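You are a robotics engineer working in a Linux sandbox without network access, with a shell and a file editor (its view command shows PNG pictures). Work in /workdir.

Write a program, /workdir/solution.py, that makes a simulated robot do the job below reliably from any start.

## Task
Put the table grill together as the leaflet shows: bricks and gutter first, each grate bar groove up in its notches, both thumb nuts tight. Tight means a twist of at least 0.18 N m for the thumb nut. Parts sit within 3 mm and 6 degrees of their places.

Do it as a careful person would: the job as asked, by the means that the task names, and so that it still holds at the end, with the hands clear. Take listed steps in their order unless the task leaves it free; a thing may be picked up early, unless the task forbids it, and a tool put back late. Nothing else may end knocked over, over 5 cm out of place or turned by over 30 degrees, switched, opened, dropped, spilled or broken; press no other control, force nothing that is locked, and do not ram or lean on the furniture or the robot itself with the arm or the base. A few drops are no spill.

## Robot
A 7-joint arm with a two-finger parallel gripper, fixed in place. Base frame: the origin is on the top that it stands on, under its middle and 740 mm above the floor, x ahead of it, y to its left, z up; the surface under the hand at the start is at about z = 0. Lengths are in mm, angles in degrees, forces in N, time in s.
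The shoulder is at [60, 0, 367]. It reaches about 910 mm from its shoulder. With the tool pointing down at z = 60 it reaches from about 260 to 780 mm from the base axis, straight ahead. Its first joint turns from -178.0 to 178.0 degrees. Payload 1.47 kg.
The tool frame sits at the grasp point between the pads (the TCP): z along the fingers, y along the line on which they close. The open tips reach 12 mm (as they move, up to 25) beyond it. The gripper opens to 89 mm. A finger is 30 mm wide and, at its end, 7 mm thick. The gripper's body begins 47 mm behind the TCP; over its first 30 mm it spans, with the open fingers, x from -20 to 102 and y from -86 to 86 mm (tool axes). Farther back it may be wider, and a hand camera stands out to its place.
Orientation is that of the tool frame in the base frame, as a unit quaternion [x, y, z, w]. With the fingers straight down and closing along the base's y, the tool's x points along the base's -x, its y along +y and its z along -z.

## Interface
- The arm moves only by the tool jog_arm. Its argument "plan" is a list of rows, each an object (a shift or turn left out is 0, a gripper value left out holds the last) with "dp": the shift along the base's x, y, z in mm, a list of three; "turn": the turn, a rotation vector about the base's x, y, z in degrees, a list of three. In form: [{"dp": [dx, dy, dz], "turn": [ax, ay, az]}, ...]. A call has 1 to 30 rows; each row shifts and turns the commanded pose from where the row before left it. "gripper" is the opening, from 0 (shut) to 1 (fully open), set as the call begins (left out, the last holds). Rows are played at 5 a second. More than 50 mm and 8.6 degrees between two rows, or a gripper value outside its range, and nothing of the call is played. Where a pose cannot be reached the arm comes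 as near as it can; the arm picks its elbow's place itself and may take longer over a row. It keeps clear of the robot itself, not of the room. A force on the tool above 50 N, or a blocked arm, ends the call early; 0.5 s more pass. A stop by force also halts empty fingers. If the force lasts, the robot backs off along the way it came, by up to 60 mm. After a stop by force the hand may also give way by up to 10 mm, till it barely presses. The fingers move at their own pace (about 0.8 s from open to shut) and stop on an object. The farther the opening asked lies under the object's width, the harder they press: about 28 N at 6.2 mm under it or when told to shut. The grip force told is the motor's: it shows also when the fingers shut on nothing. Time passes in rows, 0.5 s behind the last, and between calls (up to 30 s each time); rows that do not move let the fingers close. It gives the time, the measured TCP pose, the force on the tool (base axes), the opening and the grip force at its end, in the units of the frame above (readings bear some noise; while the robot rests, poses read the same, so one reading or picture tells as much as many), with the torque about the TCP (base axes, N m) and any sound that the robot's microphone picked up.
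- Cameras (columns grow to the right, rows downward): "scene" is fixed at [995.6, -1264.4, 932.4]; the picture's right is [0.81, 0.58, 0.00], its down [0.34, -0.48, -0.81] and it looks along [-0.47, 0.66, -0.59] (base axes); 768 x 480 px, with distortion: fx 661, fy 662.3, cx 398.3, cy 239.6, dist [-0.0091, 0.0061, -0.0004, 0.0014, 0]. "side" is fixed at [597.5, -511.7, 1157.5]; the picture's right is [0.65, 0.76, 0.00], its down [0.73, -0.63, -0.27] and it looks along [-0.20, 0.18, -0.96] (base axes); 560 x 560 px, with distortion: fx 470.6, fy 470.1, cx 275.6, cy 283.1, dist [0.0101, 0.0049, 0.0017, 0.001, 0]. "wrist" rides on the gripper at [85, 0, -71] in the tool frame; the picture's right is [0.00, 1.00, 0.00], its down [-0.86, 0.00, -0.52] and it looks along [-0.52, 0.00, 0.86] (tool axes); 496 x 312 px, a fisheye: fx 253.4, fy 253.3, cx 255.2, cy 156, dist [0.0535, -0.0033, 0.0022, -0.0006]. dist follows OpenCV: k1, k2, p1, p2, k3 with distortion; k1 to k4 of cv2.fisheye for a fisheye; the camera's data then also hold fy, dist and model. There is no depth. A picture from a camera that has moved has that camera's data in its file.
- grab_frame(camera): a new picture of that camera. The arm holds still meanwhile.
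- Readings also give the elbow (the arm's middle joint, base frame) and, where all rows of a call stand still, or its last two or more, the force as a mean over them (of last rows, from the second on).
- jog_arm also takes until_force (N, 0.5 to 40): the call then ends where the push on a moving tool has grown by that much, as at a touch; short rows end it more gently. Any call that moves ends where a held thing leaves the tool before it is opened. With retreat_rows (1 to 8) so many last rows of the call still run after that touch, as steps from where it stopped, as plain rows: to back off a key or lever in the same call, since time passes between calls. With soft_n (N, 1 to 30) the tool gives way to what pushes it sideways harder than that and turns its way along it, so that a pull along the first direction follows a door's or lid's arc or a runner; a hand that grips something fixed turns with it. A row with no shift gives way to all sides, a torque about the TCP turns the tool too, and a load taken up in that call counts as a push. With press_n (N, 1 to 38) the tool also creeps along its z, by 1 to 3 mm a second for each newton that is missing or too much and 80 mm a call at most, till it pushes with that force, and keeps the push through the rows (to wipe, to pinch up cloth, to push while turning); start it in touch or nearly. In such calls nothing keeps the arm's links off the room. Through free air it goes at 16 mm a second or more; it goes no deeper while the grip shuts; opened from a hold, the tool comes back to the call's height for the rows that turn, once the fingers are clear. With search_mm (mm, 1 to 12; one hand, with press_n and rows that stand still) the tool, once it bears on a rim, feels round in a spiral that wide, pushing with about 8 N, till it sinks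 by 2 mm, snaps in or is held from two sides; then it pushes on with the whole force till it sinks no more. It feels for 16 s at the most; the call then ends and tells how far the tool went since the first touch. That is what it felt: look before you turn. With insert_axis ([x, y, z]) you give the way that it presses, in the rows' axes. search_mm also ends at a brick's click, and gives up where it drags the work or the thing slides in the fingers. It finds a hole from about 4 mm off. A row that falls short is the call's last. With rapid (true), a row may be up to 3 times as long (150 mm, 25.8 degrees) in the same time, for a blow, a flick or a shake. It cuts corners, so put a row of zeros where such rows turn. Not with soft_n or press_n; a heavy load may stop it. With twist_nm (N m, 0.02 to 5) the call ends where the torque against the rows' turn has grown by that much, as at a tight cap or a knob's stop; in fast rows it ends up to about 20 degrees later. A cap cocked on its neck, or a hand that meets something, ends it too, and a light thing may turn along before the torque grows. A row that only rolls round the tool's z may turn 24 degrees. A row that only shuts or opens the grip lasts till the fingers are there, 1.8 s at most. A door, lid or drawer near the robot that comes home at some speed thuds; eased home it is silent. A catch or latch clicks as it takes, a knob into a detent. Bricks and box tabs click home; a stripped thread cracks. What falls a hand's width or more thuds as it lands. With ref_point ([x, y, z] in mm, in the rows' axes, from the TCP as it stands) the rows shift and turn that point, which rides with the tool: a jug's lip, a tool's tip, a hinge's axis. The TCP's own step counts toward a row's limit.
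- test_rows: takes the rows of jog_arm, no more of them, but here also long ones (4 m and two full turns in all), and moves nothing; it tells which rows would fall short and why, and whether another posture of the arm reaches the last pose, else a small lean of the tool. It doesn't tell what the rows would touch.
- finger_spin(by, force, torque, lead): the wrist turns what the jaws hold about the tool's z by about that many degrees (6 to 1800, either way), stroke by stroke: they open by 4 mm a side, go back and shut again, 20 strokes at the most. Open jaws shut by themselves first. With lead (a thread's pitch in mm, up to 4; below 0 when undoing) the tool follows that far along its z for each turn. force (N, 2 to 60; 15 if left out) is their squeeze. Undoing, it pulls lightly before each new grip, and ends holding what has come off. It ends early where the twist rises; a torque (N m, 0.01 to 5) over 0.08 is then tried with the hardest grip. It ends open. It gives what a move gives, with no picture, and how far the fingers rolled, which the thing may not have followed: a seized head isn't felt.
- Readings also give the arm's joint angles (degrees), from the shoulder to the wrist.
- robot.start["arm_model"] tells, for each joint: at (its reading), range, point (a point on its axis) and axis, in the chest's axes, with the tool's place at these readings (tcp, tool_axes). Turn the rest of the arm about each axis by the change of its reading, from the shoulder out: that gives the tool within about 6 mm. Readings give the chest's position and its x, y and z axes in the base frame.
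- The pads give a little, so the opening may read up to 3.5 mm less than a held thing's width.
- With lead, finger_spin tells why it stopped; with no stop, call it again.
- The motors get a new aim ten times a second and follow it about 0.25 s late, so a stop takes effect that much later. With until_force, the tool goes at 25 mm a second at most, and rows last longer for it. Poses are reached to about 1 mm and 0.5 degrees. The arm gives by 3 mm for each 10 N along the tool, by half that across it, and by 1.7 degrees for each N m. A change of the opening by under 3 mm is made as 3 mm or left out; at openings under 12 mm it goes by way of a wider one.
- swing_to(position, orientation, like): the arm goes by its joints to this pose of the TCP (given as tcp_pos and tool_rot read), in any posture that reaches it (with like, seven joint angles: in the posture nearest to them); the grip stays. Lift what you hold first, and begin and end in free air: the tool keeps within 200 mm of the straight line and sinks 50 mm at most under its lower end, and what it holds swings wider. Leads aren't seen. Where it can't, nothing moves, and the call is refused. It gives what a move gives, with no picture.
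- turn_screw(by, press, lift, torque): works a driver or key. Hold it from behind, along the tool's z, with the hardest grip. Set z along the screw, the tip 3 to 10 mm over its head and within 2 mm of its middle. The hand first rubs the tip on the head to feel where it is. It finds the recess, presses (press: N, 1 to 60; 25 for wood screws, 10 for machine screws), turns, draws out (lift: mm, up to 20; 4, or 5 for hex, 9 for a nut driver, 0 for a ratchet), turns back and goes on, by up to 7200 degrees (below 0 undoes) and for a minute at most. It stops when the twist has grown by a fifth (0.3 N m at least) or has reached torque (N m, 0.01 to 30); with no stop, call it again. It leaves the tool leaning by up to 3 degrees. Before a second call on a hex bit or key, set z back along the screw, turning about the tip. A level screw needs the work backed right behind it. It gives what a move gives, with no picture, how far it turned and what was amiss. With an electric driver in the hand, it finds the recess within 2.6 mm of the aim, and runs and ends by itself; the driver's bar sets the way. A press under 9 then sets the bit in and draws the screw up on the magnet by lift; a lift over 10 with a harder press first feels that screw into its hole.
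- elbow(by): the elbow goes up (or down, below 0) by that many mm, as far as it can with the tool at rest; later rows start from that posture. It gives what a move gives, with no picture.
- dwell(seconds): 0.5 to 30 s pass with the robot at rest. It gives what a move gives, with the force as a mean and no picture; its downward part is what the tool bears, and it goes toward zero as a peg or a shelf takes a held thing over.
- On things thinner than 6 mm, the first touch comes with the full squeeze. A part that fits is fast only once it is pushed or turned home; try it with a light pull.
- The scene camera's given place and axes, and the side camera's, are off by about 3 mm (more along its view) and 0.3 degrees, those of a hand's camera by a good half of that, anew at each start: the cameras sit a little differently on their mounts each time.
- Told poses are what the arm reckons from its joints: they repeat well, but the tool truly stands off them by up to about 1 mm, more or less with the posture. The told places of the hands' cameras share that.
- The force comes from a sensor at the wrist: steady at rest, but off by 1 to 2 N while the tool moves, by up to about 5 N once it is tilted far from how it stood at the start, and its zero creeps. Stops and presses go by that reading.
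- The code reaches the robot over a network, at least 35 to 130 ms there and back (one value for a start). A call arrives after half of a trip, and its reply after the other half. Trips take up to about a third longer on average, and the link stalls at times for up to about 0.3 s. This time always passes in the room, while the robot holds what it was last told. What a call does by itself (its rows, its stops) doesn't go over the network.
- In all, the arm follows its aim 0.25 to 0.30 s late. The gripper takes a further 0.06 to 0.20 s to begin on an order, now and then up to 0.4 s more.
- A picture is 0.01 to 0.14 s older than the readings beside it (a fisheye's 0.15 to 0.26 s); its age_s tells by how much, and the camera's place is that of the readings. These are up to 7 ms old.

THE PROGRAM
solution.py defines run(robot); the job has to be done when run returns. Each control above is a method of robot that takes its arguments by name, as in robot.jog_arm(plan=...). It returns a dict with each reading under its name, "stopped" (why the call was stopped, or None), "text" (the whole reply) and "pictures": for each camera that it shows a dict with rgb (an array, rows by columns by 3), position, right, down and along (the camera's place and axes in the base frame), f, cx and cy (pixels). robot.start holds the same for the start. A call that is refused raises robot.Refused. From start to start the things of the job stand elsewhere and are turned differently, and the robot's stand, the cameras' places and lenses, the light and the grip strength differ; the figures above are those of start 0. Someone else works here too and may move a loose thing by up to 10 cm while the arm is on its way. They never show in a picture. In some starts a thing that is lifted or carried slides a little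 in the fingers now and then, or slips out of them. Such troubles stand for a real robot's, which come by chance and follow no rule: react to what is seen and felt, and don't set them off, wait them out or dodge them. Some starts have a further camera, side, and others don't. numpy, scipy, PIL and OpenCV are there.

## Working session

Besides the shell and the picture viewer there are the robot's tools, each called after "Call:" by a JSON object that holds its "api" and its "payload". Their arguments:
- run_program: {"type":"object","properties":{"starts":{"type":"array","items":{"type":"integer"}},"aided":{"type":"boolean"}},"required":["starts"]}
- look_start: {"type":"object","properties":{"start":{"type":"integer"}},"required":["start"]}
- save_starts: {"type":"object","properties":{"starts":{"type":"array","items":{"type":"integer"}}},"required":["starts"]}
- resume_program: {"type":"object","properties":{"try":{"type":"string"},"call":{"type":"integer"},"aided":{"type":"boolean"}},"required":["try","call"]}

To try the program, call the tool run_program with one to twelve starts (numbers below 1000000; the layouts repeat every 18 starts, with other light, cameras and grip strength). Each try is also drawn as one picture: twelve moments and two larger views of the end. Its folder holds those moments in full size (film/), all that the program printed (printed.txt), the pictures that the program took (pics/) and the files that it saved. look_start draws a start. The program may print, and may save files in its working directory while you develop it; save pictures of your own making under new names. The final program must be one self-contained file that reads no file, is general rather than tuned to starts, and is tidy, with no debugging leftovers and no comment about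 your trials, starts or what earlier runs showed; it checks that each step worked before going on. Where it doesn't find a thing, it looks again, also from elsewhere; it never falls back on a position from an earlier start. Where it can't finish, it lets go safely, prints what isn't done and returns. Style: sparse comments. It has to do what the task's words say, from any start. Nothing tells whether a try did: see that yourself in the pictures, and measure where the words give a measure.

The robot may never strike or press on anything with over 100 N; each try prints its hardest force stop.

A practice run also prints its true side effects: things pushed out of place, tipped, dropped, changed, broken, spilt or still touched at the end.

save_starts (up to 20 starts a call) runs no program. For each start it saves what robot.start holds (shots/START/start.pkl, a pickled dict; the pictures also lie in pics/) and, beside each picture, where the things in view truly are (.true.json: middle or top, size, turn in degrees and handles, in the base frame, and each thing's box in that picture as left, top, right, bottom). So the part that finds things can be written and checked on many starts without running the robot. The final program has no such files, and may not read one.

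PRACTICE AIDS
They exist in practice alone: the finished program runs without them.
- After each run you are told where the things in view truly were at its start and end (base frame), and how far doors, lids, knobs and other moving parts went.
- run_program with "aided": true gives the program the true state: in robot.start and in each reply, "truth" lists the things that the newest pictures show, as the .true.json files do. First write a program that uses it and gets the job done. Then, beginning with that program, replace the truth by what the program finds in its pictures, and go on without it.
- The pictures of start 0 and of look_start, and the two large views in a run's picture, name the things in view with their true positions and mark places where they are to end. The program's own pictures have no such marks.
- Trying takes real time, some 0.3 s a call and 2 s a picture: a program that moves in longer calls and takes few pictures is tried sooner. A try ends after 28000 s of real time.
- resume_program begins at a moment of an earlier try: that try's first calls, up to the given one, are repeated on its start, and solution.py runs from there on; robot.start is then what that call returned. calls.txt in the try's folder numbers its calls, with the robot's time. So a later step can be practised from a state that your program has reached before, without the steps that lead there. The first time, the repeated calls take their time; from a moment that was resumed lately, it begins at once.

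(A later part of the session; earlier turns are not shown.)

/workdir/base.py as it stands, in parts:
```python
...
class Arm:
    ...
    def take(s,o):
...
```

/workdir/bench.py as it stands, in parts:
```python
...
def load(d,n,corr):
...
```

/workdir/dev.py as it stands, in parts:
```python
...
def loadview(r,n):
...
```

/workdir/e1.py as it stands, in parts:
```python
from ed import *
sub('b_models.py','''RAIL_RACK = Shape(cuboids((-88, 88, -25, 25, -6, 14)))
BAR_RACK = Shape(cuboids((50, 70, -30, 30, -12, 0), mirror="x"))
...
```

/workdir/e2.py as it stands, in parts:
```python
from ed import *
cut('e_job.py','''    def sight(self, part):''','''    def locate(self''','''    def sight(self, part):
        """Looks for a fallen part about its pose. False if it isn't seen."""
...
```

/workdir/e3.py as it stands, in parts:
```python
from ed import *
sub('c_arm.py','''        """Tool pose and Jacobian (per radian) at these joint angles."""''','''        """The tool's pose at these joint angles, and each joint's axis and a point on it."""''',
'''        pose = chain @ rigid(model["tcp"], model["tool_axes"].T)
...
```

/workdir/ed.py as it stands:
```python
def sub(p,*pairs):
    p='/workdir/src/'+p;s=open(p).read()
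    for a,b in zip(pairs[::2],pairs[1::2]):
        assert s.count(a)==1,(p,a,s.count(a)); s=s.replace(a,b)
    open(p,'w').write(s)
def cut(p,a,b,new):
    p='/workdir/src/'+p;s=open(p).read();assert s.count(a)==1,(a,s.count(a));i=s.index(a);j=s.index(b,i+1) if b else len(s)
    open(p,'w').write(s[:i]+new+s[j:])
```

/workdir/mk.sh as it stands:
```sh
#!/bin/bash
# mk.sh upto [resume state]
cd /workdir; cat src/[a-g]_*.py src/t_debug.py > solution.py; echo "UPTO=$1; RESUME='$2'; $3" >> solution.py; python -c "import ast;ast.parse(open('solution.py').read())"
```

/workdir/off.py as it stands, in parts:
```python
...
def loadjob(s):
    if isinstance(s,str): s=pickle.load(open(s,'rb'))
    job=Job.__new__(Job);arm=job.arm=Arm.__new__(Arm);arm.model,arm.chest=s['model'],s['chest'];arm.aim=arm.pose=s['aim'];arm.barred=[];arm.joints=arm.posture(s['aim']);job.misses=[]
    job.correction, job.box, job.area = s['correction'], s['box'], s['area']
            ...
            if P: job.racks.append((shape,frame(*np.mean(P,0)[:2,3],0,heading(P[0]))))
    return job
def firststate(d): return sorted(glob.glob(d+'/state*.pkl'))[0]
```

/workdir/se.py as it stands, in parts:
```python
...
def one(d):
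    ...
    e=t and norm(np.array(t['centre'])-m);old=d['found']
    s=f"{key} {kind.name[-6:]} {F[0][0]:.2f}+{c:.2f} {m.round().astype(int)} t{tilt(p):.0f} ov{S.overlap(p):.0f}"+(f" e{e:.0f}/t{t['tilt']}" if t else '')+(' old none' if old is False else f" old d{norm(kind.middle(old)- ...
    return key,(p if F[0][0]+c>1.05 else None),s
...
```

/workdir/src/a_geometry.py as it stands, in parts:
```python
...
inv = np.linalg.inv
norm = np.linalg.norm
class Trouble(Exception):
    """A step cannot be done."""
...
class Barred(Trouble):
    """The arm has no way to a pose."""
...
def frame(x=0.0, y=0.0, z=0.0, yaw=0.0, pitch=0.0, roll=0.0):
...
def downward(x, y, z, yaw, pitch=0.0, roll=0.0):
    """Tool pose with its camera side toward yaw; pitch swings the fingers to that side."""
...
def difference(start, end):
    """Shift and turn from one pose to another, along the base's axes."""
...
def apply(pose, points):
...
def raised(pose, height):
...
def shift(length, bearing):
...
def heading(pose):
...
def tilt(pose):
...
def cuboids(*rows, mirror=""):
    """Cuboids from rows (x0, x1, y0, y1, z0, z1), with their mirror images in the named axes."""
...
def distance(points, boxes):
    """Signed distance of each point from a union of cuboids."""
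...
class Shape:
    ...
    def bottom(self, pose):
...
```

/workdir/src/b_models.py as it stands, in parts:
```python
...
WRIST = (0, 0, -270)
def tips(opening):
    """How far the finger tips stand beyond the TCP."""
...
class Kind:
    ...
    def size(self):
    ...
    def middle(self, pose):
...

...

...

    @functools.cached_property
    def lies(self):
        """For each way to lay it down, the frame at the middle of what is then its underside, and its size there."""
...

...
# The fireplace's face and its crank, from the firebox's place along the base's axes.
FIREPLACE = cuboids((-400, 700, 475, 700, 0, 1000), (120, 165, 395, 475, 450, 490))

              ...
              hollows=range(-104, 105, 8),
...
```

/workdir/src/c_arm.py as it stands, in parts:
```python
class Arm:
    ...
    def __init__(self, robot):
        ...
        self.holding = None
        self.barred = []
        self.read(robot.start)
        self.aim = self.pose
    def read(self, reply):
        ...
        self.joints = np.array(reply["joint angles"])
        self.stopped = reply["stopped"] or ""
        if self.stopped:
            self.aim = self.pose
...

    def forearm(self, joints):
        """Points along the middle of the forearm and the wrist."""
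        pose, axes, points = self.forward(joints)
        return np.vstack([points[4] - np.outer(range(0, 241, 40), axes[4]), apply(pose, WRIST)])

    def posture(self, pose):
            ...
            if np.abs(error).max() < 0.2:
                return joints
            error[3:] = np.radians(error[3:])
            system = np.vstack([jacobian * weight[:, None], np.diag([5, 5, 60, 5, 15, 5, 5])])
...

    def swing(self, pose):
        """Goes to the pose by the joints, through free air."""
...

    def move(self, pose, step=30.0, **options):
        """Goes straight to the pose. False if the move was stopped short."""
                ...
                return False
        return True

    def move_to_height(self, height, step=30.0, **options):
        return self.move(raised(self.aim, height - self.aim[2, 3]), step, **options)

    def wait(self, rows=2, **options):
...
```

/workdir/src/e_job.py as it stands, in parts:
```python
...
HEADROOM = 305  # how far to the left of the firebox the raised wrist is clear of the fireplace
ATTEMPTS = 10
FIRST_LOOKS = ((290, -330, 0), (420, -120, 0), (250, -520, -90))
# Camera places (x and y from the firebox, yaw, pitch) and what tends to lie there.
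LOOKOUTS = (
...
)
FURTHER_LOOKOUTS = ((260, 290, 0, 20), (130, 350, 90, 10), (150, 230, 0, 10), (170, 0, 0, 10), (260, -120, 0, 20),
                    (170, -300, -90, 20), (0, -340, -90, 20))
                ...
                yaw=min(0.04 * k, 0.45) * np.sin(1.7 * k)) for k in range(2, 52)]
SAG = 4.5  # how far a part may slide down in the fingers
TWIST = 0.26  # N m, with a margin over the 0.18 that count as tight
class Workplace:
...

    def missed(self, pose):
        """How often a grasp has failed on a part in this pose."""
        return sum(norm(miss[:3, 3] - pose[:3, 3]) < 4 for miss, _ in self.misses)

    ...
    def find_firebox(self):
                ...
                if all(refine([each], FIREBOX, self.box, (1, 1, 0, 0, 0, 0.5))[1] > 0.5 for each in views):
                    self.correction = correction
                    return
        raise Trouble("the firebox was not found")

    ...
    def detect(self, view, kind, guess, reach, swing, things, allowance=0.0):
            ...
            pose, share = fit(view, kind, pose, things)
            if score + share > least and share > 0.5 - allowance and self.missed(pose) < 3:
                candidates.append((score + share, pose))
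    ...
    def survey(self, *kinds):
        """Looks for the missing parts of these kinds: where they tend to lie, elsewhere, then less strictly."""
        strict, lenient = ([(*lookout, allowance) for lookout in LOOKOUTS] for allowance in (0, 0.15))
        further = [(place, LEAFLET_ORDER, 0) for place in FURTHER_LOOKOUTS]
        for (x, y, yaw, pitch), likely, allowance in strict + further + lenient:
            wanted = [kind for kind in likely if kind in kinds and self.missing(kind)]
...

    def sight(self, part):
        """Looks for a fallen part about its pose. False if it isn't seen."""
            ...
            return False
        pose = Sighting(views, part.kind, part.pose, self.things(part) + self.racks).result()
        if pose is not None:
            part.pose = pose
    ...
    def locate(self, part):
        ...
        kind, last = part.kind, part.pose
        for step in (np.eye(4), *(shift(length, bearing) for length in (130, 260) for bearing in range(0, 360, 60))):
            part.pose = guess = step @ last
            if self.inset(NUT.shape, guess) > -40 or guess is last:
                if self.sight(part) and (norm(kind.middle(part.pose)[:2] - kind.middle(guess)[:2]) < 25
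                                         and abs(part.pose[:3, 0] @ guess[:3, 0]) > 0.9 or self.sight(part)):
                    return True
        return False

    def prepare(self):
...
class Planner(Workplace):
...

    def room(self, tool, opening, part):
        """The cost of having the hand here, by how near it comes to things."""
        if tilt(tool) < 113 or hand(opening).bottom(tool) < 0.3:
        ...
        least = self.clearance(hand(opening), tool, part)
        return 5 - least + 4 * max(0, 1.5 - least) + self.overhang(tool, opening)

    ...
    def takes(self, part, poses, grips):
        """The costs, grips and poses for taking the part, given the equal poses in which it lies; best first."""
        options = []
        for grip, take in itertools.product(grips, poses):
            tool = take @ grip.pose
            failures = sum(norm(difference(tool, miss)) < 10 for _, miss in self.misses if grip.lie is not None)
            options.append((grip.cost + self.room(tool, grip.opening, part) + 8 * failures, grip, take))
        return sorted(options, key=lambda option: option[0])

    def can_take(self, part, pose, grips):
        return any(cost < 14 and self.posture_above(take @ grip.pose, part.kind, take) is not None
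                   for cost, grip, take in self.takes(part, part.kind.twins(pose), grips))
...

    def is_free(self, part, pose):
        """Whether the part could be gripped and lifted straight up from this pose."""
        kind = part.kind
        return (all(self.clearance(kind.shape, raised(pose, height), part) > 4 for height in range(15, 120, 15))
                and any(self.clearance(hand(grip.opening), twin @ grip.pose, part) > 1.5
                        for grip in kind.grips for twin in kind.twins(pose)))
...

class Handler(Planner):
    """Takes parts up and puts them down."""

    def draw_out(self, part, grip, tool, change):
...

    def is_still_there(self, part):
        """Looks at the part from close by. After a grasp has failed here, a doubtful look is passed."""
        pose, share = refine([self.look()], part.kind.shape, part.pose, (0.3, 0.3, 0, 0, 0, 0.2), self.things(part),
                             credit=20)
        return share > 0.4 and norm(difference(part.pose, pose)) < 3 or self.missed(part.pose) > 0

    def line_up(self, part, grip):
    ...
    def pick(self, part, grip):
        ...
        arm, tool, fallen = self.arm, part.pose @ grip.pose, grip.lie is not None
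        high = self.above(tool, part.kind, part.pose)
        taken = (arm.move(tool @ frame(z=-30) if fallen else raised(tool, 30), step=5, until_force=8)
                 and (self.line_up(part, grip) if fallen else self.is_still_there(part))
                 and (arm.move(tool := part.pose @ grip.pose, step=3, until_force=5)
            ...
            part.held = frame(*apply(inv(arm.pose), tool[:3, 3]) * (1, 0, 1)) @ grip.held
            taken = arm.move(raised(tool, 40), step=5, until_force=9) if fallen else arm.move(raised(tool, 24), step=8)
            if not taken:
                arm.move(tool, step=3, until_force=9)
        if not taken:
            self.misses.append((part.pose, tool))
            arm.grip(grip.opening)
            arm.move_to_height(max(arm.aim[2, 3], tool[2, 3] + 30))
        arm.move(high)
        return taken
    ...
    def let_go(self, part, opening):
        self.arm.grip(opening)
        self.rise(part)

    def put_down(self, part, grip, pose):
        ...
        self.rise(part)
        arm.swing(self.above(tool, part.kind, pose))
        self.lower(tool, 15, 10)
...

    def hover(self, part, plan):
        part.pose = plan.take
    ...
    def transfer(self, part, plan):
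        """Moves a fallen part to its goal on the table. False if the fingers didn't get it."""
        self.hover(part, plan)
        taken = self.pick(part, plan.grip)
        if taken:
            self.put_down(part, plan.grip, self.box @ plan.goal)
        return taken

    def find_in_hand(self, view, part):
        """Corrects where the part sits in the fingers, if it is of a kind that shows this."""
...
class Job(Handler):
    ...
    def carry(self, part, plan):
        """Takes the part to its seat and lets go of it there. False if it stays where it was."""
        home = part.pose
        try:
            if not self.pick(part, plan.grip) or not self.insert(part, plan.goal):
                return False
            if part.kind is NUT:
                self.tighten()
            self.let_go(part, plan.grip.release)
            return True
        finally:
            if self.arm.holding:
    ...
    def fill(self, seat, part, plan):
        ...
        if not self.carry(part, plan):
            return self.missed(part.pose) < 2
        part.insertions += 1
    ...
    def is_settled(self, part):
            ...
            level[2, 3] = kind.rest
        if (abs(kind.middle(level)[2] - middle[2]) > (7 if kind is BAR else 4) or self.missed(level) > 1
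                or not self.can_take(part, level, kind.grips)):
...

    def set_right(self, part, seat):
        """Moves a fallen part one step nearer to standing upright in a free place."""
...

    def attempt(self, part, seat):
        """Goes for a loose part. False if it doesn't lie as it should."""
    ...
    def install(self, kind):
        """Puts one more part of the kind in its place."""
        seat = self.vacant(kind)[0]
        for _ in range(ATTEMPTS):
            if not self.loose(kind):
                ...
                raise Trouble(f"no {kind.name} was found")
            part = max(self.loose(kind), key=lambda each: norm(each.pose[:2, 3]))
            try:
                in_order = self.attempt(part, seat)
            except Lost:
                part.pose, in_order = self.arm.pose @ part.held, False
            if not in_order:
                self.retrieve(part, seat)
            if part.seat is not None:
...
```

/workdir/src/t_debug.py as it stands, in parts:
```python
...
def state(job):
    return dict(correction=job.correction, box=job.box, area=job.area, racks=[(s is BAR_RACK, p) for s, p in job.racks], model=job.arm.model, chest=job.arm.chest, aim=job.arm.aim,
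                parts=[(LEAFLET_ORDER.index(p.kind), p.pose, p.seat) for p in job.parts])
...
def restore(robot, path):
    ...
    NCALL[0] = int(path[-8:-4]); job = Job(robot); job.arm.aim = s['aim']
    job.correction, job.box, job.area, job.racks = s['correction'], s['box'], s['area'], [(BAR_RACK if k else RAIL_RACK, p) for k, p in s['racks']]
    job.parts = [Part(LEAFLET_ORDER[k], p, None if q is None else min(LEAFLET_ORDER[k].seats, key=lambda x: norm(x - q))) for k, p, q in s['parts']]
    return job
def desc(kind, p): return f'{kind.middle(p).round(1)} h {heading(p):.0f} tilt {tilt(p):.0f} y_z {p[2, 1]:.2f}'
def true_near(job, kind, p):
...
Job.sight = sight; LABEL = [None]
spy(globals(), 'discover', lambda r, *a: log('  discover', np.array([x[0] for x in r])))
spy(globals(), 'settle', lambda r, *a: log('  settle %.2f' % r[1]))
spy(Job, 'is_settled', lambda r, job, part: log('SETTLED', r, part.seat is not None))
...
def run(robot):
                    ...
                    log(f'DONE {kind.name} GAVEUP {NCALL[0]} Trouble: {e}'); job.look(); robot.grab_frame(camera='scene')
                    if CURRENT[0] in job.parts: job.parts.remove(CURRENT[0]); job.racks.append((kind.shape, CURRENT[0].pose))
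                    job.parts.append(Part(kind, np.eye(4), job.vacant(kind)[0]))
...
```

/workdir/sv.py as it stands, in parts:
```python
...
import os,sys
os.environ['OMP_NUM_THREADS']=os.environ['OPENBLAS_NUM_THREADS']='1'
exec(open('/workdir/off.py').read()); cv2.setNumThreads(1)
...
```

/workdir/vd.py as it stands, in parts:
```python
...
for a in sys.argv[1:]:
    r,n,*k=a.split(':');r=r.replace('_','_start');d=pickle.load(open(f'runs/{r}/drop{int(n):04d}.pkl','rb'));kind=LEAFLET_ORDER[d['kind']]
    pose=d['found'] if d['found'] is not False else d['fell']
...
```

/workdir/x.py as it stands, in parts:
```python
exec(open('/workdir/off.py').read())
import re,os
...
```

```bash
cd /workdir && python - <<'E'
s=open('x.py').read()
s=s.replace("j=job.arm.posture(t);j6=","j=job.arm.posture(t)\n                if j is None: out.append(f'nopost {kind.name} {t[:3,3].round()}');j=job.arm.posture(tool)\n                j6=")
open('x.py','w').write(s)
E
python x.py
```

```text
start36 J6 -7 tug tter c[134 146 114] f58
start37 J6 -8 tter c[142 151 123] f54 ndle c[128 105  60] f77
start38 J6 -10 tter c[120 145 104] f71 ndle c[138 113  60] f89
start39 J6 -8 tug tter c[105 114  98] f38 ndle c[141 116  60] f104
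start40 J6 2 tter c[134 140 118] f67
start41 J6 -5 tter c[163 160 140] f45
start24 J6 -14 tter c[116 151 106] f38  bar c[131 128 106] f69 ndle c[142 120  70] f95
start25 J6 -5 tter c[107 125 100] f68
start44 J6 -4 tter c[ 89 105  95] f45
start45 J6 -5 tter c[122 135 110] f68
start46 J6 -4 
start47 J6 -8 tter c[70 88 80] f50
start30 J6 -9 tug tter c[115 138 110] f71
start31 J6 -9 tter c[137 153 115] f51 ndle c[133 111  72] f82
start32 J6 -9 nopost notched rail [272. -15.  75.]
start33 J6 -4 tter c[79 98 91] f68
start34 J6 -9 tter c[125 145 105] f56
start35 J6 -6 tter c[125 137 115] f57
```

```bash
cd /workdir && cat runs/0{24,25,30,33,34}*/log.txt | grep -E "^    #" | sed -E 's/.*M=\[[^]]*\]( J=\[[^]]*\])?//' | sed -E 's/[0-9.-]+/N/g' | cut -c1-150 | sort | uniq -c | sort -rn | head -24; grep -h "out of reach" runs/0{24,25,30,33,34}*/log.txt | cut -c1-330 | head -4
```

```text
  13223  
    905  stopped in row N: the force on the tool changed by as much as was aske
    586  stopped in row N: the force on the tool changed by as much as was ask
    216   stops so far=N
     52   fingers rolled=N strokes=N
     50   stops so far=N, the hardest at N N
     26  the twist at the wrist rose to the torque asked for fingers rolled=N strokes=N
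     17  stopped in row N: the held thing left the tool; the commanded pose is 
     16   heard=thud
      7   the forearm leant on something, up to N N=
      5  the held thing left the tool; the commanded pose is now the measured o heard=thud
      3  the held thing left the tool; the commanded pose is now the measured o
      3  stopped in row N: the held thing left the tool; the commanded pose is  heard=thud
      2  the arm was blocked; the commanded pose is now the measured one the wrist leant on something, up to N N= stops so far=N
      2  stopped in row N: the force on the tool passed its limit at N N (the stops so far=N, the hardest at N N
      2  stopped in row N: the force on the tool changed by as much as was ask stops so far=N
      2   out of reach, approached as far as the arm can=row N (row N: the arm would meet the robot's body; short by N mm and N degrees)
      2   out of reach, approached as far as the arm can=row N (row N: the arm is stretched; short by N mm and N degrees)
      1  stopped in row N: the held thing left the tool; the commanded pose is
      1  stopped in row N: the force on the tool changed by as much as was aske stops so far=N
      1  stopped in row N: the arm was blocked; the commanded pose is now the  the wrist leant on something, up to N N= stops so far=N
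      1  stopped in row N: the arm was blocked (hand on something outside); the the wrist leant on something, up to N N= hardest press of base, trunk or arm s
      1   heard=thud, thud
    raise Trouble("a pose is out of reach")
<run_path>.Trouble: a pose is out of reach
    raise Trouble("a pose is out of reach")
<run_path>.Trouble: a pose is out of reach
```

```bash
cd /workdir && cat > e4.py <<'E'
from ed import *
sub('b_models.py','''FIREPLACE = cuboids((-400, 700, 475, 700, 0, 1000), (120, 165, 395, 475, 450, 490))''','''FIREPLACE = cuboids((-400, 700, 485, 700, 0, 1000), (120, 165, 395, 485, 450, 490))''',
'''    @functools.cached_property
    def fetching_grips(self):''','''    def topside(self, pose):
        """The lie that is nearest to level in this pose, with x along its length, and its size."""
        return min(((lie, size) for lie, size in self.lies if size[0] >= size[1]), key=lambda each: tilt(pose @ each[0]))

    @functools.cached_property
    def fetching_grips(self):''')
sub('c_arm.py','''        self.barred = []
''','''        self.barred, self.keep_out = [], None
''','''        self.stopped = reply["stopped"] or ""
''','''        self.stopped = reply["stopped"] or "out of reach" * ("out of reach" in reply["text"])
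''','''    def forearm(self, joints):
        """Points along the middle of the forearm and the wrist."""
        pose, axes, points = self.forward(joints)
        return np.vstack([points[4] - np.outer(range(0, 241, 40), axes[4]), apply(pose, WRIST)])
''','''    def is_clear(self, joints):
        """Whether the forearm and the wrist stay away from the cuboids of `keep_out`."""
        pose, axes, points = self.forward(joints)
        spine = np.vstack([points[4] - np.outer(range(0, 241, 40), axes[4]), apply(pose, WRIST)])
        return self.keep_out is None or distance(spine, self.keep_out).min() > 40
''','''                return joints
''','''                return joints if self.is_clear(joints) else None
''')
cut('c_arm.py','''    def swing(self, pose):''','''    def move(self, pose''','''    def leg(self, pose, joints):
        """Goes to the pose by the joints. False if the robot finds no way or is stopped."""
        try:
            reply = self.robot.swing_to(position=pose[:3, 3].tolist(), like=joints.tolist(),
                                        orientation=Rotation.from_matrix(pose[:3, :3]).as_quat().tolist())
        except self.robot.Refused:
            return False
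        self.aim = pose
        self.read(reply)
        return not self.stopped

    def swing(self, pose):
        """Goes to the pose through free air: around what it has to keep out of, and in short legs if it must."""
        joints, self.stopped = self.posture(pose), ""
        if joints is None:
            raise Barred("a pose is out of reach")
        way, height = np.linspace(self.joints, joints, 9)[1:-1], min(self.pose[2, 3], pose[2, 3])
        if not all(map(self.is_clear, way)):
            detour = frame(y=-130) @ self.forward(way[3])[0]
            if (between := self.posture(detour)) is not None:
                self.leg(detour, between)
        if self.leg(pose, joints):
            return
        for between in np.linspace(self.joints, joints, 5)[1:-1]:
            tool = self.forward(between)[0]
            if self.stopped or not self.leg(raised(tool, max(0, height + 40 - tool[2, 3])), between):
                break
        if self.stopped or not self.leg(pose, joints):
            self.barred.append(pose)
            raise Barred("the arm found no way to a pose")

''')
cut('e_job.py','''# Camera places''','''FURTHER_LOOKOUTS''','''# Camera places (x and y from the firebox, yaw, pitch), what tends to lie there, and how much doubt that allows.
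LOOKOUTS = (
    ((260, -90, 0, 20), (BRICK, NUT), 0),
    ((260, 190, 0, 20), (NUT, HANDLE, BRICK), 0),
    ((175, 290, 0, 10), (RAIL, GUTTER, SHIELD, HANDLE), 0),
    ((80, 390, 90, 10), (RAIL, GUTTER, SHIELD, HANDLE), 0),
    ((80, -320, -90, 20), (BAR,), 0.27),
)
''')
sub('e_job.py','''ATTEMPTS = 10''','''ATTEMPTS = 15''',
'''        strict, lenient = ([(*lookout, allowance) for lookout in LOOKOUTS] for allowance in (0, 0.15))
        further = [(place, LEAFLET_ORDER, 0) for place in FURTHER_LOOKOUTS]
        for (x, y, yaw, pitch), likely, allowance in strict + further + lenient:''','''        aside = [(np.add(place, (-40, -30, 0, 0)), likely, max(doubt, 0.15)) for place, likely, doubt in LOOKOUTS]
        further = [(place, LEAFLET_ORDER, 0) for place in FURTHER_LOOKOUTS]
        for (x, y, yaw, pitch), likely, allowance in (*LOOKOUTS, *aside, *further):''',
'''where they tend to lie, elsewhere, then less strictly."""''','''where they tend to lie, there again from aside, elsewhere."""''',
'''    def missed(self, pose):
        """How often a grasp has failed on a part in this pose."""
        return sum(norm(miss[:3, 3] - pose[:3, 3]) < 4 for miss, _ in self.misses)''','''    def missed(self, kind, pose):
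        """How often the hand has failed to move a part from this pose."""
        return sum(norm(middle - kind.middle(pose)) < 4 for middle, _ in self.misses)''',
'''self.missed(pose) < 3''','''self.missed(kind, pose) < 3''',
'''                    self.correction = correction
''','''                    self.correction = correction
                    self.arm.keep_out = FIREPLACE + self.box[:3, 3:]
''',
'''        pose = Sighting(views, part.kind, part.pose, self.things(part) + self.racks).result()
        if pose is not None:''','''        if part.kind is NUT:
            pose = self.find_level(views, part)
        else:
            pose = Sighting(views, part.kind, part.pose, self.things(part) + self.racks).result()
        if pose is not None:''',
'''    def sight(self, part):''','''    def find_level(self, views, part):
        """The pose of a part that lies level on the table, the rails' rack or the grate, if two views agree on it."""
        for height in (0, RAIL.rest, 100):
            guess = frame(*part.pose[:2, 3], height)
            found = [pose for view in views for pose in self.detect(view, part.kind, guess, 150, 90, self.things(part), 0.2)]
            for pose, other in itertools.combinations(found, 2):
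                if norm(difference(pose, other)[:3]) < 3:
                    return pose
        return None

    def sight(self, part):''',
'''        for step in (np.eye(4), *(shift(length, bearing) for length in (130, 260) for bearing in range(0, 360, 60))):
            part.pose = guess = step @ last
            if self.inset(NUT.shape, guess) > -40 or guess is last:
                if self.sight(part) and (norm(kind.middle(part.pose)[:2] - kind.middle(guess)[:2]) < 25
                                         and abs(part.pose[:3, 0] @ guess[:3, 0]) > 0.9 or self.sight(part)):
                    return True
        return False
''','''        around = [shift(length, bearing) @ last for length in (130, 260) for bearing in range(0, 360, 60)]
        for guess in [last] + [pose for pose in around if self.inset(NUT.shape, pose) > -40]:
            part.pose = guess
            if self.sight(part) and (norm(kind.middle(part.pose)[:2] - kind.middle(guess)[:2]) < 25
                                     and abs(part.pose[:3, 0] @ guess[:3, 0]) > 0.9 or self.sight(part)):
                return True
        return False
''',
'''            failures = sum(norm(difference(tool, miss)) < 10 for _, miss in self.misses if grip.lie is not None)
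            options.append((grip.cost + self.room(tool, grip.opening, part) + 8 * failures, grip, take))
''','''            cost = self.room(tool, grip.opening, part)
            if grip.lie is not None:
                if cost > CRAMPED or max(self.room(tool, grip.width, part),
                                         self.room(tool @ frame(z=-20), grip.opening, part)) > CRAMPED:
                    continue
                cost += 8 * sum(norm(difference(tool, miss)) < 10 for _, miss in self.misses)
            options.append((grip.cost + cost, grip, take))
''','''        return any(cost < 14 and''','''        return any(cost < CRAMPED and''',
'''SAG = 4.5 ''','''CRAMPED = 14  # the cost of a place where the hand would touch something
SAG = 4.5 ''',
'''    def is_free(self, part, pose):
        """Whether the part could be gripped and lifted straight up from this pose."""
        kind = part.kind
        return (all(self.clearance(kind.shape, raised(pose, height), part) > 4 for height in range(15, 120, 15))
                and any(''','''    def headroom(self, part, pose):
        """How near the part would come to things if lifted straight up from this pose."""
        return min(self.clearance(part.kind.shape, raised(pose, height), part) for height in range(15, 120, 15))

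    def is_free(self, part, pose):
        """Whether the part could be gripped and lifted straight up from this pose."""
        kind = part.kind
        return (self.headroom(part, pose) > 4
                and any(''',
'''

class Handler(Planner):''','''
    def plan_shove(self, part):
        """The pose of the shut hand on top of a fallen part and the shift that gives room to grip it, if any."""
        def presses(way):
            tools = (part.pose @ lie @ frame(share * length, 0, height) for share in (0, -0.2, 0.2, -0.4, 0.4))
            for touch, yaw in itertools.product(tools, range(0, 360, 90)):
                tool = downward(*touch[:3, 3], heading(touch) + yaw) @ frame(z=-tips(0))
                if (all(self.room(step @ tool, 0, part) < CRAMPED - 4 for step in way)
                        and self.posture_above(tool, kind, part.pose) is not None):
                    yield tool

        kind, shape, options = part.kind, part.kind.shape, []
        lie, (length, _, height) = kind.topside(part.pose)
        grips = [grip for grip in kind.fetching_grips if grip.cost < 2 and tilt(inv(lie) @ grip.lie) < 1]
        tightness = min(self.clearance(shape, raised(part.pose, 6), part), 0) - 1
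        for bearing in range(0, 360, 30):
            way = [np.eye(4)]
            for reach in range(15, 76, 15):
                pose = shift(reach, bearing) @ part.pose
                if self.clearance(shape, raised(pose, 6), part) < tightness or self.inset(shape, pose) < -15:
                    break
                way = way + [shift(reach, bearing)]
                cost = min((self.room(pose @ grip.pose, grip.opening, part) for grip in grips), default=0)
                cost += sum(8 for _, miss in self.misses if norm(miss - way[-1]) < 15)
                options.append((min(cost, 60) + reach / 15 - 2 * min(self.headroom(part, pose), 0), way))
        for _, way in sorted(options, key=lambda option: option[0])[:10]:
            for tool in presses(way):
                return tool, way[-1]
        return None


class Handler(Planner):''',
'''    def is_still_there(self, part):
        """Looks at the part from close by. After a grasp has failed here, a doubtful look is passed."""
        pose, share = refine([self.look()], part.kind.shape, part.pose, (0.3, 0.3, 0, 0, 0, 0.2), self.things(part),
                             credit=20)
        return share > 0.4 and norm(difference(part.pose, pose)) < 3 or self.missed(part.pose) > 0
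''','''    def shove(self, part, tool, change):
        """Slides a part along by pressing on its top with the shut fingers, in short strokes."""
        arm, count = self.arm, round(norm(change[:3, 3]) / 10)
        high, stroke = self.above(tool, part.kind, part.pose), frame(*change[:3, 3] / count)
        self.misses.append((part.kind.middle(part.pose), change))
        arm.grip(0)
        arm.swing(high)
        arm.move(raised(tool, 30), step=5, until_force=8)
        for _ in range(count):
            if self.touch_down(tool[2, 3] - 12) < 0:
                break
            arm.move_to_height(arm.aim[2, 3] - 3.5, step=1)
            if not arm.move(stroke @ arm.aim, step=2, until_force=10):
                break
            part.pose = stroke @ part.pose
            arm.move_to_height(arm.aim[2, 3] + 6)
        arm.move_to_height(arm.aim[2, 3] + 50, step=10)
        arm.move(high)

    def is_still_there(self, part):
        """Looks at the part from close by. After a grasp has failed here, a doubtful look is passed."""
        kind, view, things = part.kind, self.look(), self.things(part)
        pose, share = refine([view], kind.shape, part.pose, (0.3, 0.3, 0, 0, 0, 0.2), things, credit=20)
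        if kind is BAR and hollowness([view], kind, pose, things) < 0.4:
            return False
        return share > 0.4 and norm(difference(part.pose, pose)) < 3 or self.missed(kind, part.pose) > 0
''',
'''        high = self.above(tool, part.kind, part.pose)
        taken = (arm.move(tool @ frame(z=-30) if fallen else raised(tool, 30), step=5, until_force=8)
''','''        high, near = self.above(tool, part.kind, part.pose), tool @ frame(z=-30) if fallen else raised(tool, 30)
        taken = (arm.move(near, step=5, until_force=8)
''','''            self.misses.append((part.pose, tool))
            arm.grip(grip.opening)
            arm.move_to_height(max(arm.aim[2, 3], tool[2, 3] + 30))
''','''            self.misses.append((part.kind.middle(part.pose), tool))
            arm.grip(grip.opening)
            if arm.aim[2, 3] < near[2, 3]:
                arm.move(near, step=5)
''','''        self.rise(part)
        arm.swing(self.above(tool, part.kind, pose))''','''        arm.swing(self.above(tool, part.kind, pose))''',
'''    def hover(self, part, plan):''','''    @contextlib.contextmanager
    def putting_back(self, part, grip):
        """Returns the part to where it was if it is still held at the end."""
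        home = part.pose
        try:
            yield
        finally:
            if self.arm.holding:
                self.rise(part)
                self.put_down(part, grip, home)

    def hover(self, part, plan):''',
'''        """Moves a fallen part to its goal on the table. False if the fingers didn't get it."""
        self.hover(part, plan)
        taken = self.pick(part, plan.grip)
        if taken:
            self.put_down(part, plan.grip, self.box @ plan.goal)
        return taken
''','''        """Moves a fallen part to its goal on the table. False if the fingers didn't get it."""
        self.hover(part, plan)
        with self.putting_back(part, plan.grip):
            taken = self.pick(part, plan.grip)
            if taken:
                self.put_down(part, plan.grip, self.box @ plan.goal)
        return taken
''',
'''        home = part.pose
        try:
            if not self.pick(part, plan.grip) or''','''        with self.putting_back(part, plan.grip):
            if not self.pick(part, plan.grip) or''',
'''            return True
        finally:
            if self.arm.holding:
                self.put_down(part, plan.grip, home)
''','''        return True
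''','''self.missed(part.pose) < 2''','''self.missed(part.kind, part.pose) < 2''','''self.missed(level) > 1''','''self.missed(kind, level) > 1''')
cut('e_job.py','''    def set_right(self, part, seat):''','''    def attempt(self''','''    def fetch(self, part, seat):
        """Takes a fallen part one step nearer to standing upright in a free place. False if no grip will do."""
        kind, flat, on_end = part.kind, np.eye(4), frame(pitch=90)
        upright, rolled = ([grip for grip in kind.fetching_grips if (tilt(grip.lie) < 1) == wanted] for wanted in (1, 0))
        laying, tipping = ([grip for grip in kind.tipping_grips if (tilt(grip.lie) < 1) == wanted] for wanted in (1, 0))
        if kind.rescues:
            if plan := self.plan_seating(part, seat, kind.rescues, 25):
                self.hover(part, plan)
                self.fill(seat, part, plan)
                return True
            plan = self.plan_transfer(part, rolled, flat, kind.rescues)
        elif not (plan := self.plan_transfer(part, upright + laying, flat, kind.grips)):
            if not (plan := self.plan_transfer(part, tipping, on_end, laying)):
                plan = self.plan_transfer(part, rolled, flat, tipping + laying)
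            elif self.transfer(part, plan):
                plan = self.plan_transfer(part, laying, flat, kind.grips)
            else:
                return True
        if plan:
            self.transfer(part, plan)
        return plan is not None

    def set_right(self, part, seat):
        """Fetches a fallen part, or shoves it if it is trapped, gives no hold or has been missed twice."""
        stuck = self.missed(part.kind, part.pose) % 3 == 2 or self.headroom(part, part.pose) < -3
        if stuck or not self.fetch(part, seat):
            if shove := self.plan_shove(part):
                self.shove(part, *shove)
            elif not stuck or not self.fetch(part, seat):
                raise Trouble(f"a {part.kind.name} has fallen where it cannot be taken up")

    def venture(self, step, part, seat):
        """What the step returns; False if the part slips or the empty hand finds no way."""
        try:
            return step(part, seat)
        except Lost:
            part.pose = self.arm.pose @ part.held
        except Barred:
            if self.arm.holding:
                raise
        return False

    def retrieve(self, part, seat):
        """Finds a part that has fallen, and sees to it until it is seated or can be taken the usual way."""
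        for _ in range(ATTEMPTS):
            if not self.locate(part):
                return self.parts.remove(part)
            if self.is_settled(part):
                return
            self.venture(self.set_right, part, seat)
            if part.seat is not None:
                return
        raise Trouble(f"a fallen {part.kind.name} could not be set right")

''')
sub('e_job.py','''        seat = self.vacant(kind)[0]
''','''        seat, part = self.vacant(kind)[0], None
''','''            part = max(self.loose(kind), key=lambda each: norm(each.pose[:2, 3]))
            try:
                in_order = self.attempt(part, seat)
            except Lost:
                part.pose, in_order = self.arm.pose @ part.held, False
            if not in_order:
''','''            if part not in self.parts:
                part = max(self.loose(kind), key=lambda each: norm(each.pose[:2, 3]))
            if not self.venture(self.attempt, part, seat):
''')
sub('t_debug.py','''return dict(correction=job.correction,''','''return dict(newracks=True, correction=job.correction,''',
'''spy(globals(), 'discover', lambda r, *a: log('  discover', np.array([x[0] for x in r])))
spy(globals(), 'settle', lambda r, *a: log('  settle %.2f' % r[1]))''','''spy(Sighting, 'discover', lambda r, *a: log('  discover', np.array([x[0] for x in r])))
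spy(Sighting, 'settle', lambda r, *a: log('  settle %.2f' % r[1]))
spy(Job, 'shove', lambda r, job, part, tool, change: log('SHOVE', part.kind.name, tool[:3, 3], change[:2, 3]))''',
'''[(BAR_RACK if k else RAIL_RACK, p) for k, p in s['racks']]
''','''[(BAR_RACK if k else RAIL_RACK, p) for k, p in s['racks']]
    if not s.get('newracks'): job.racks = [(r, frame(*np.mean(P, 0)[:2, 3], 0, heading(P[0]))) for r in (RAIL_RACK, BAR_RACK) if (P := [p for a, p in job.racks[:11] if a is r and (r is RAIL_RACK or p[1, 3] < -400)])]
    job.arm.keep_out = FIREPLACE + job.box[:3, 3:]
''','''job.parts.remove(CURRENT[0]); job.racks.append((kind.shape, CURRENT[0].pose))''','''job.parts.remove(CURRENT[0]); job.racks.append((kind.shape, CURRENT[0].pose))''')
E
python e4.py; sed -i 's/arm.barred=\[\];/arm.barred=[];arm.keep_out=None;/; s/^    return job$/    arm.keep_out=FIREPLACE+job.box[:3,3:]\n    return job/' off.py; python - <<'E'
import pickle
print(pickle.load(open('/workdir/shots/0/start.pkl','rb')).keys())
E
cat > fp.py <<'E'
"""fp.py run:call ... : offline set_right on a stored sighting"""
import os
os.environ['OMP_NUM_THREADS']=os.environ['OPENBLAS_NUM_THREADS']='1'
exec(open('/workdir/off.py').read())
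def one(a):
    r,n=a.split(':');r=r.replace('_','_start');d=pickle.load(open(f'runs/{r}/drop{int(n):04d}.pkl','rb'));kind=LEAFLET_ORDER[d['kind']]
    job=loadjob(loadview(r,d['views'][0]).state);job.racks=loadjob(firststate('runs/'+r)).racks;part=job.parts[d['part']];part.pose=d['found'];out=[]
    B=inv(job.box);t0=time.time()
    def transfer(part,plan):
        tool=plan.take@plan.grip.pose;out.append(f'T cost {plan.grip.cost:.1f} room {job.room(tool,plan.grip.opening,part):.1f} lean {180-tilt(tool):.0f} -> t{tilt(plan.goal):.0f}');part.pose=job.box@plan.goal;return True
    job.transfer=transfer;job.hover=lambda *a:None;job.fill=lambda s,p,plan:out.append(f'FILL {kind.rescues.index(plan.grip)}')
    job.shove=lambda part,tool,ch:out.append(f'SHOVE at {apply(B,tool[:3,3]).round()} by {(B[:3,:3]@ch[:3,3]).round()}')
    s=f'{a} {kind.name[-5:]} {apply(B,kind.middle(part.pose)).round()} t{tilt(part.pose):.0f} head {job.headroom(part,part.pose):.0f} '
    try:
        if job.is_settled(part): out.append('settled')
        else: job.set_right(part,job.vacant(kind)[0])
    except Trouble as e: out.append(str(e))
    return s+'; '.join(out)+f' {time.time()-t0:.0f}s'
from multiprocessing import Pool
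with Pool(2) as p: print(*p.map(one,sys.argv[1:],1),sep='\n')
E
python fp.py 033_42:240 034_47:177 034_46:75 034_46:821 034_47:620 034_44:70 034_47:47 034_44:708 034_46:628 034_44:499 034_47:444 033_42:95
```

```text
dict_keys(['stopped', 'text', 't', 'tcp_pos', 'tool_rot', 'ft_force', 'wrist_torque', 'gripper_width', 'gripper_force', 'joint angles', 'elbow', 'chest position', 'chest axes', 'pictures', 'arm_model'])
033_42:240 brick [73. 45. 44.] t10 head 1 T cost 6.8 room 11.5 lean 21 -> t0 3s
034_47:177 brick [-80. -49.  44.] t8 head 0 SHOVE at [-80. -50.  79.] by [-2. 30. -0.] 6s
034_46:75 brick [-95. -56.  62.] t48 head 4 T cost 4.8 room 0.0 lean 28 -> t0 3s
034_46:821 e bar [-153. -115.   49.] t98 head -2 SHOVE at [-152. -119.   81.] by [-15.   0.   0.] 12s
034_47:620  rail [291. -17.  20.] t1 head -7 settled 0s
034_44:70 brick [-50. -56.  56.] t54 head 5 T cost 0.0 room 2.2 lean 4 -> t0 4s
034_47:47 brick [-26. -15.  48.] t2 head 5 T cost 0.0 room 0.0 lean 2 -> t0 8s
034_44:708 andle [-169. -296.   15.] t90 head 5 T cost 4.3 room 0.5 lean 20 -> t90 17s
034_46:628 e bar [-269.  -98.   18.] t99 head 5 T cost 1.0 room 1.4 lean 28 -> t90 4s
034_44:499 e bar [-197. -124.   22.] t9 head 5 T cost 0.0 room 0.0 lean 9 -> t0 4s
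034_47:444 utter [ 228. -237.   13.] t92 head -3 T cost 7.2 room 0.9 lean 2 -> t90 3s
033_42:95 brick [ -35. -107.   27.] t90 head 3 T cost 3.8 room 0.0 lean 50 -> t0 1s
```

```bash
cd /workdir && cat > e5.py <<'E'
from ed import *
sub('e_job.py','''            cost = self.room(tool, grip.opening, part)
            if grip.lie is not None:
                if cost > CRAMPED or max(self.room(tool, grip.width, part),
                                         self.room(tool @ frame(z=-20), grip.opening, part)) > CRAMPED:
                    continue
                cost += 8 * sum(norm(difference(tool, miss)) < 10 for _, miss in self.misses)
            options.append((grip.cost + cost, grip, take))
''','''            cost = grip.cost + self.room(tool, grip.opening, part, margin if grip.lie is not None else -np.inf)
            if grip.lie is not None and cost < np.inf:
                cost += 8 * sum(norm(difference(tool, miss)) < 10 for _, miss in self.misses)
                if np.inf in (self.room(tool, grip.width, part, margin),
                              self.room(tool @ frame(z=-20), grip.opening, part, margin)):
                    continue
            options.append((cost, grip, take))
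''','''        options = []
        for grip, take in itertools.product(grips, poses):''','''        margin, options = max(1.2 - 0.7 * self.missed(part.kind, poses[0]), -1), []
        for grip, take in itertools.product(grips, poses):''',
'''    def room(self, tool, opening, part):
        """The cost of having the hand here, by how near it comes to things."""''','''    def room(self, tool, opening, part, margin=-np.inf):
        """The cost of having the hand here, by how near it comes to things; infinite if nearer than the margin."""''',
'''        return 5 - least + 4 * max(0, 1.5 - least) + self.overhang(tool, opening)''','''        return np.inf if least < margin else 5 - least + 4 * max(0, 1.5 - least) + self.overhang(tool, opening)''',
'''CRAMPED = 14  # the cost of a place where the hand would touch something
''','','cost < CRAMPED and','cost < 14 and','self.room(step @ tool, 0, part) < CRAMPED - 4','self.room(step @ tool, 0, part, 1) < 20',
'''        stuck = self.missed(part.kind, part.pose) % 3 == 2 or self.headroom(part, part.pose) < -3
        if stuck or not self.fetch(part, seat):
            if shove := self.plan_shove(part):
                self.shove(part, *shove)
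            elif not stuck or not self.fetch(part, seat):
                raise Trouble(f"a {part.kind.name} has fallen where it cannot be taken up")
''','''        misses = self.missed(part.kind, part.pose)
        if misses % 3 == 2 or misses < 2 and self.headroom(part, part.pose) < -4 or not self.fetch(part, seat):
            if shove := self.plan_shove(part):
                self.shove(part, *shove)
            elif misses < 5:
                self.misses.append((part.kind.middle(part.pose), part.pose))
            else:
                raise Trouble(f"a {part.kind.name} has fallen where it cannot be taken up")
''',
'''            taken = arm.move(raised(tool, 40), step=5, until_force=9) if fallen else arm.move(raised(tool, 24), step=8)
            if not taken:
                arm.move(tool, step=3, until_force=9)
''','''            if fallen:
                taken = all(arm.move(pose, step=5, until_force=9) for pose in (raised(tool, 40), high))
            else:
                taken = arm.move(raised(tool, 24), step=8)
            if not taken:
                arm.move(tool, step=3, until_force=9)
''')
E
python e5.py; cat > x.py <<'E'
exec(open('/workdir/off.py').read())
r='034_start46';d=pickle.load(open(f'runs/{r}/drop0821.pkl','rb'));kind=BAR
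job=loadjob(loadview(r,d['views'][0]).state);job.racks=loadjob(firststate('runs/'+r)).racks;part=job.parts[d['part']];part.pose=d['found']
print(job.area,job.box[:3,3])
rolled=[g for g in kind.fetching_grips if tilt(g.lie)>1];laying, tipping = ([grip for grip in kind.tipping_grips if (tilt(grip.lie) < 1) == wanted] for wanted in (1, 0))
for G in (rolled,tipping):
    T=[t for t in job.takes(part,[part.pose],G) if t[0]<30];print(len(T),[(round(c,1),job.posture_above(t@g.pose,kind,t) is not None) for c,g,t in T[:6]])
def places(resting):
    goals=(spot@raised(resting,-kind.shape.bottom(resting)) for spot in BENCH)
    return [g for g in goals if job.inset(kind.shape,job.box@g)>-10 and all(job.clearance(kind.shape,raised(job.box@g,z),part,13)>12 for z in (0,30,60))]
P=places(frame(roll=90));print(len(P),[(p[:2,3].round(),round(heading(p)),job.can_take(part,job.box@p,tipping)) for p in P[:10]])
job.parts=[p for p in job.parts if not (p.kind is BAR and p.seat is None and p is not part and p.pose[0,3]>480)]
P=places(frame(roll=90));print(len(P),sum(job.can_take(part,job.box@p,tipping) for p in P), job.plan_transfer(part,rolled,np.eye(4),tipping+laying) is not None)
E
python x.py
```

```text
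[[ 170.28  573.72]
 [-731.71  130.11]] [ 311.94 -288.15   -0.02]
51 [(np.float64(5.3), True), (np.float64(5.3), True), (np.float64(5.4), True), (np.float64(5.6), True), (np.float64(5.7), False), (np.float64(5.9), True)]
0 []
5 [(array([-155., -170.]), 180, False), (array([-155., -240.]), 0, True), (array([-110., -170.]), 180, False), (array([-110., -240.]), 0, True), (array([ -65., -240.]), 0, True)]
34 20 True
```

```bash
cd /workdir && python fp.py 033_42:240 034_47:177 && ./mk.sh 3 '' 'DROPS={BRICK:0.7,GUTTER:0.7,RAIL:0.8}'
```

```text
033_42:240 brick [73. 45. 44.] t10 head 1 SHOVE at [73. 47. 79.] by [  2. -75.   0.] 6s
034_47:177 brick [-80. -49.  44.] t8 head 0 SHOVE at [-80. -50.  79.] by [-2. 30. -0.] 5s
```

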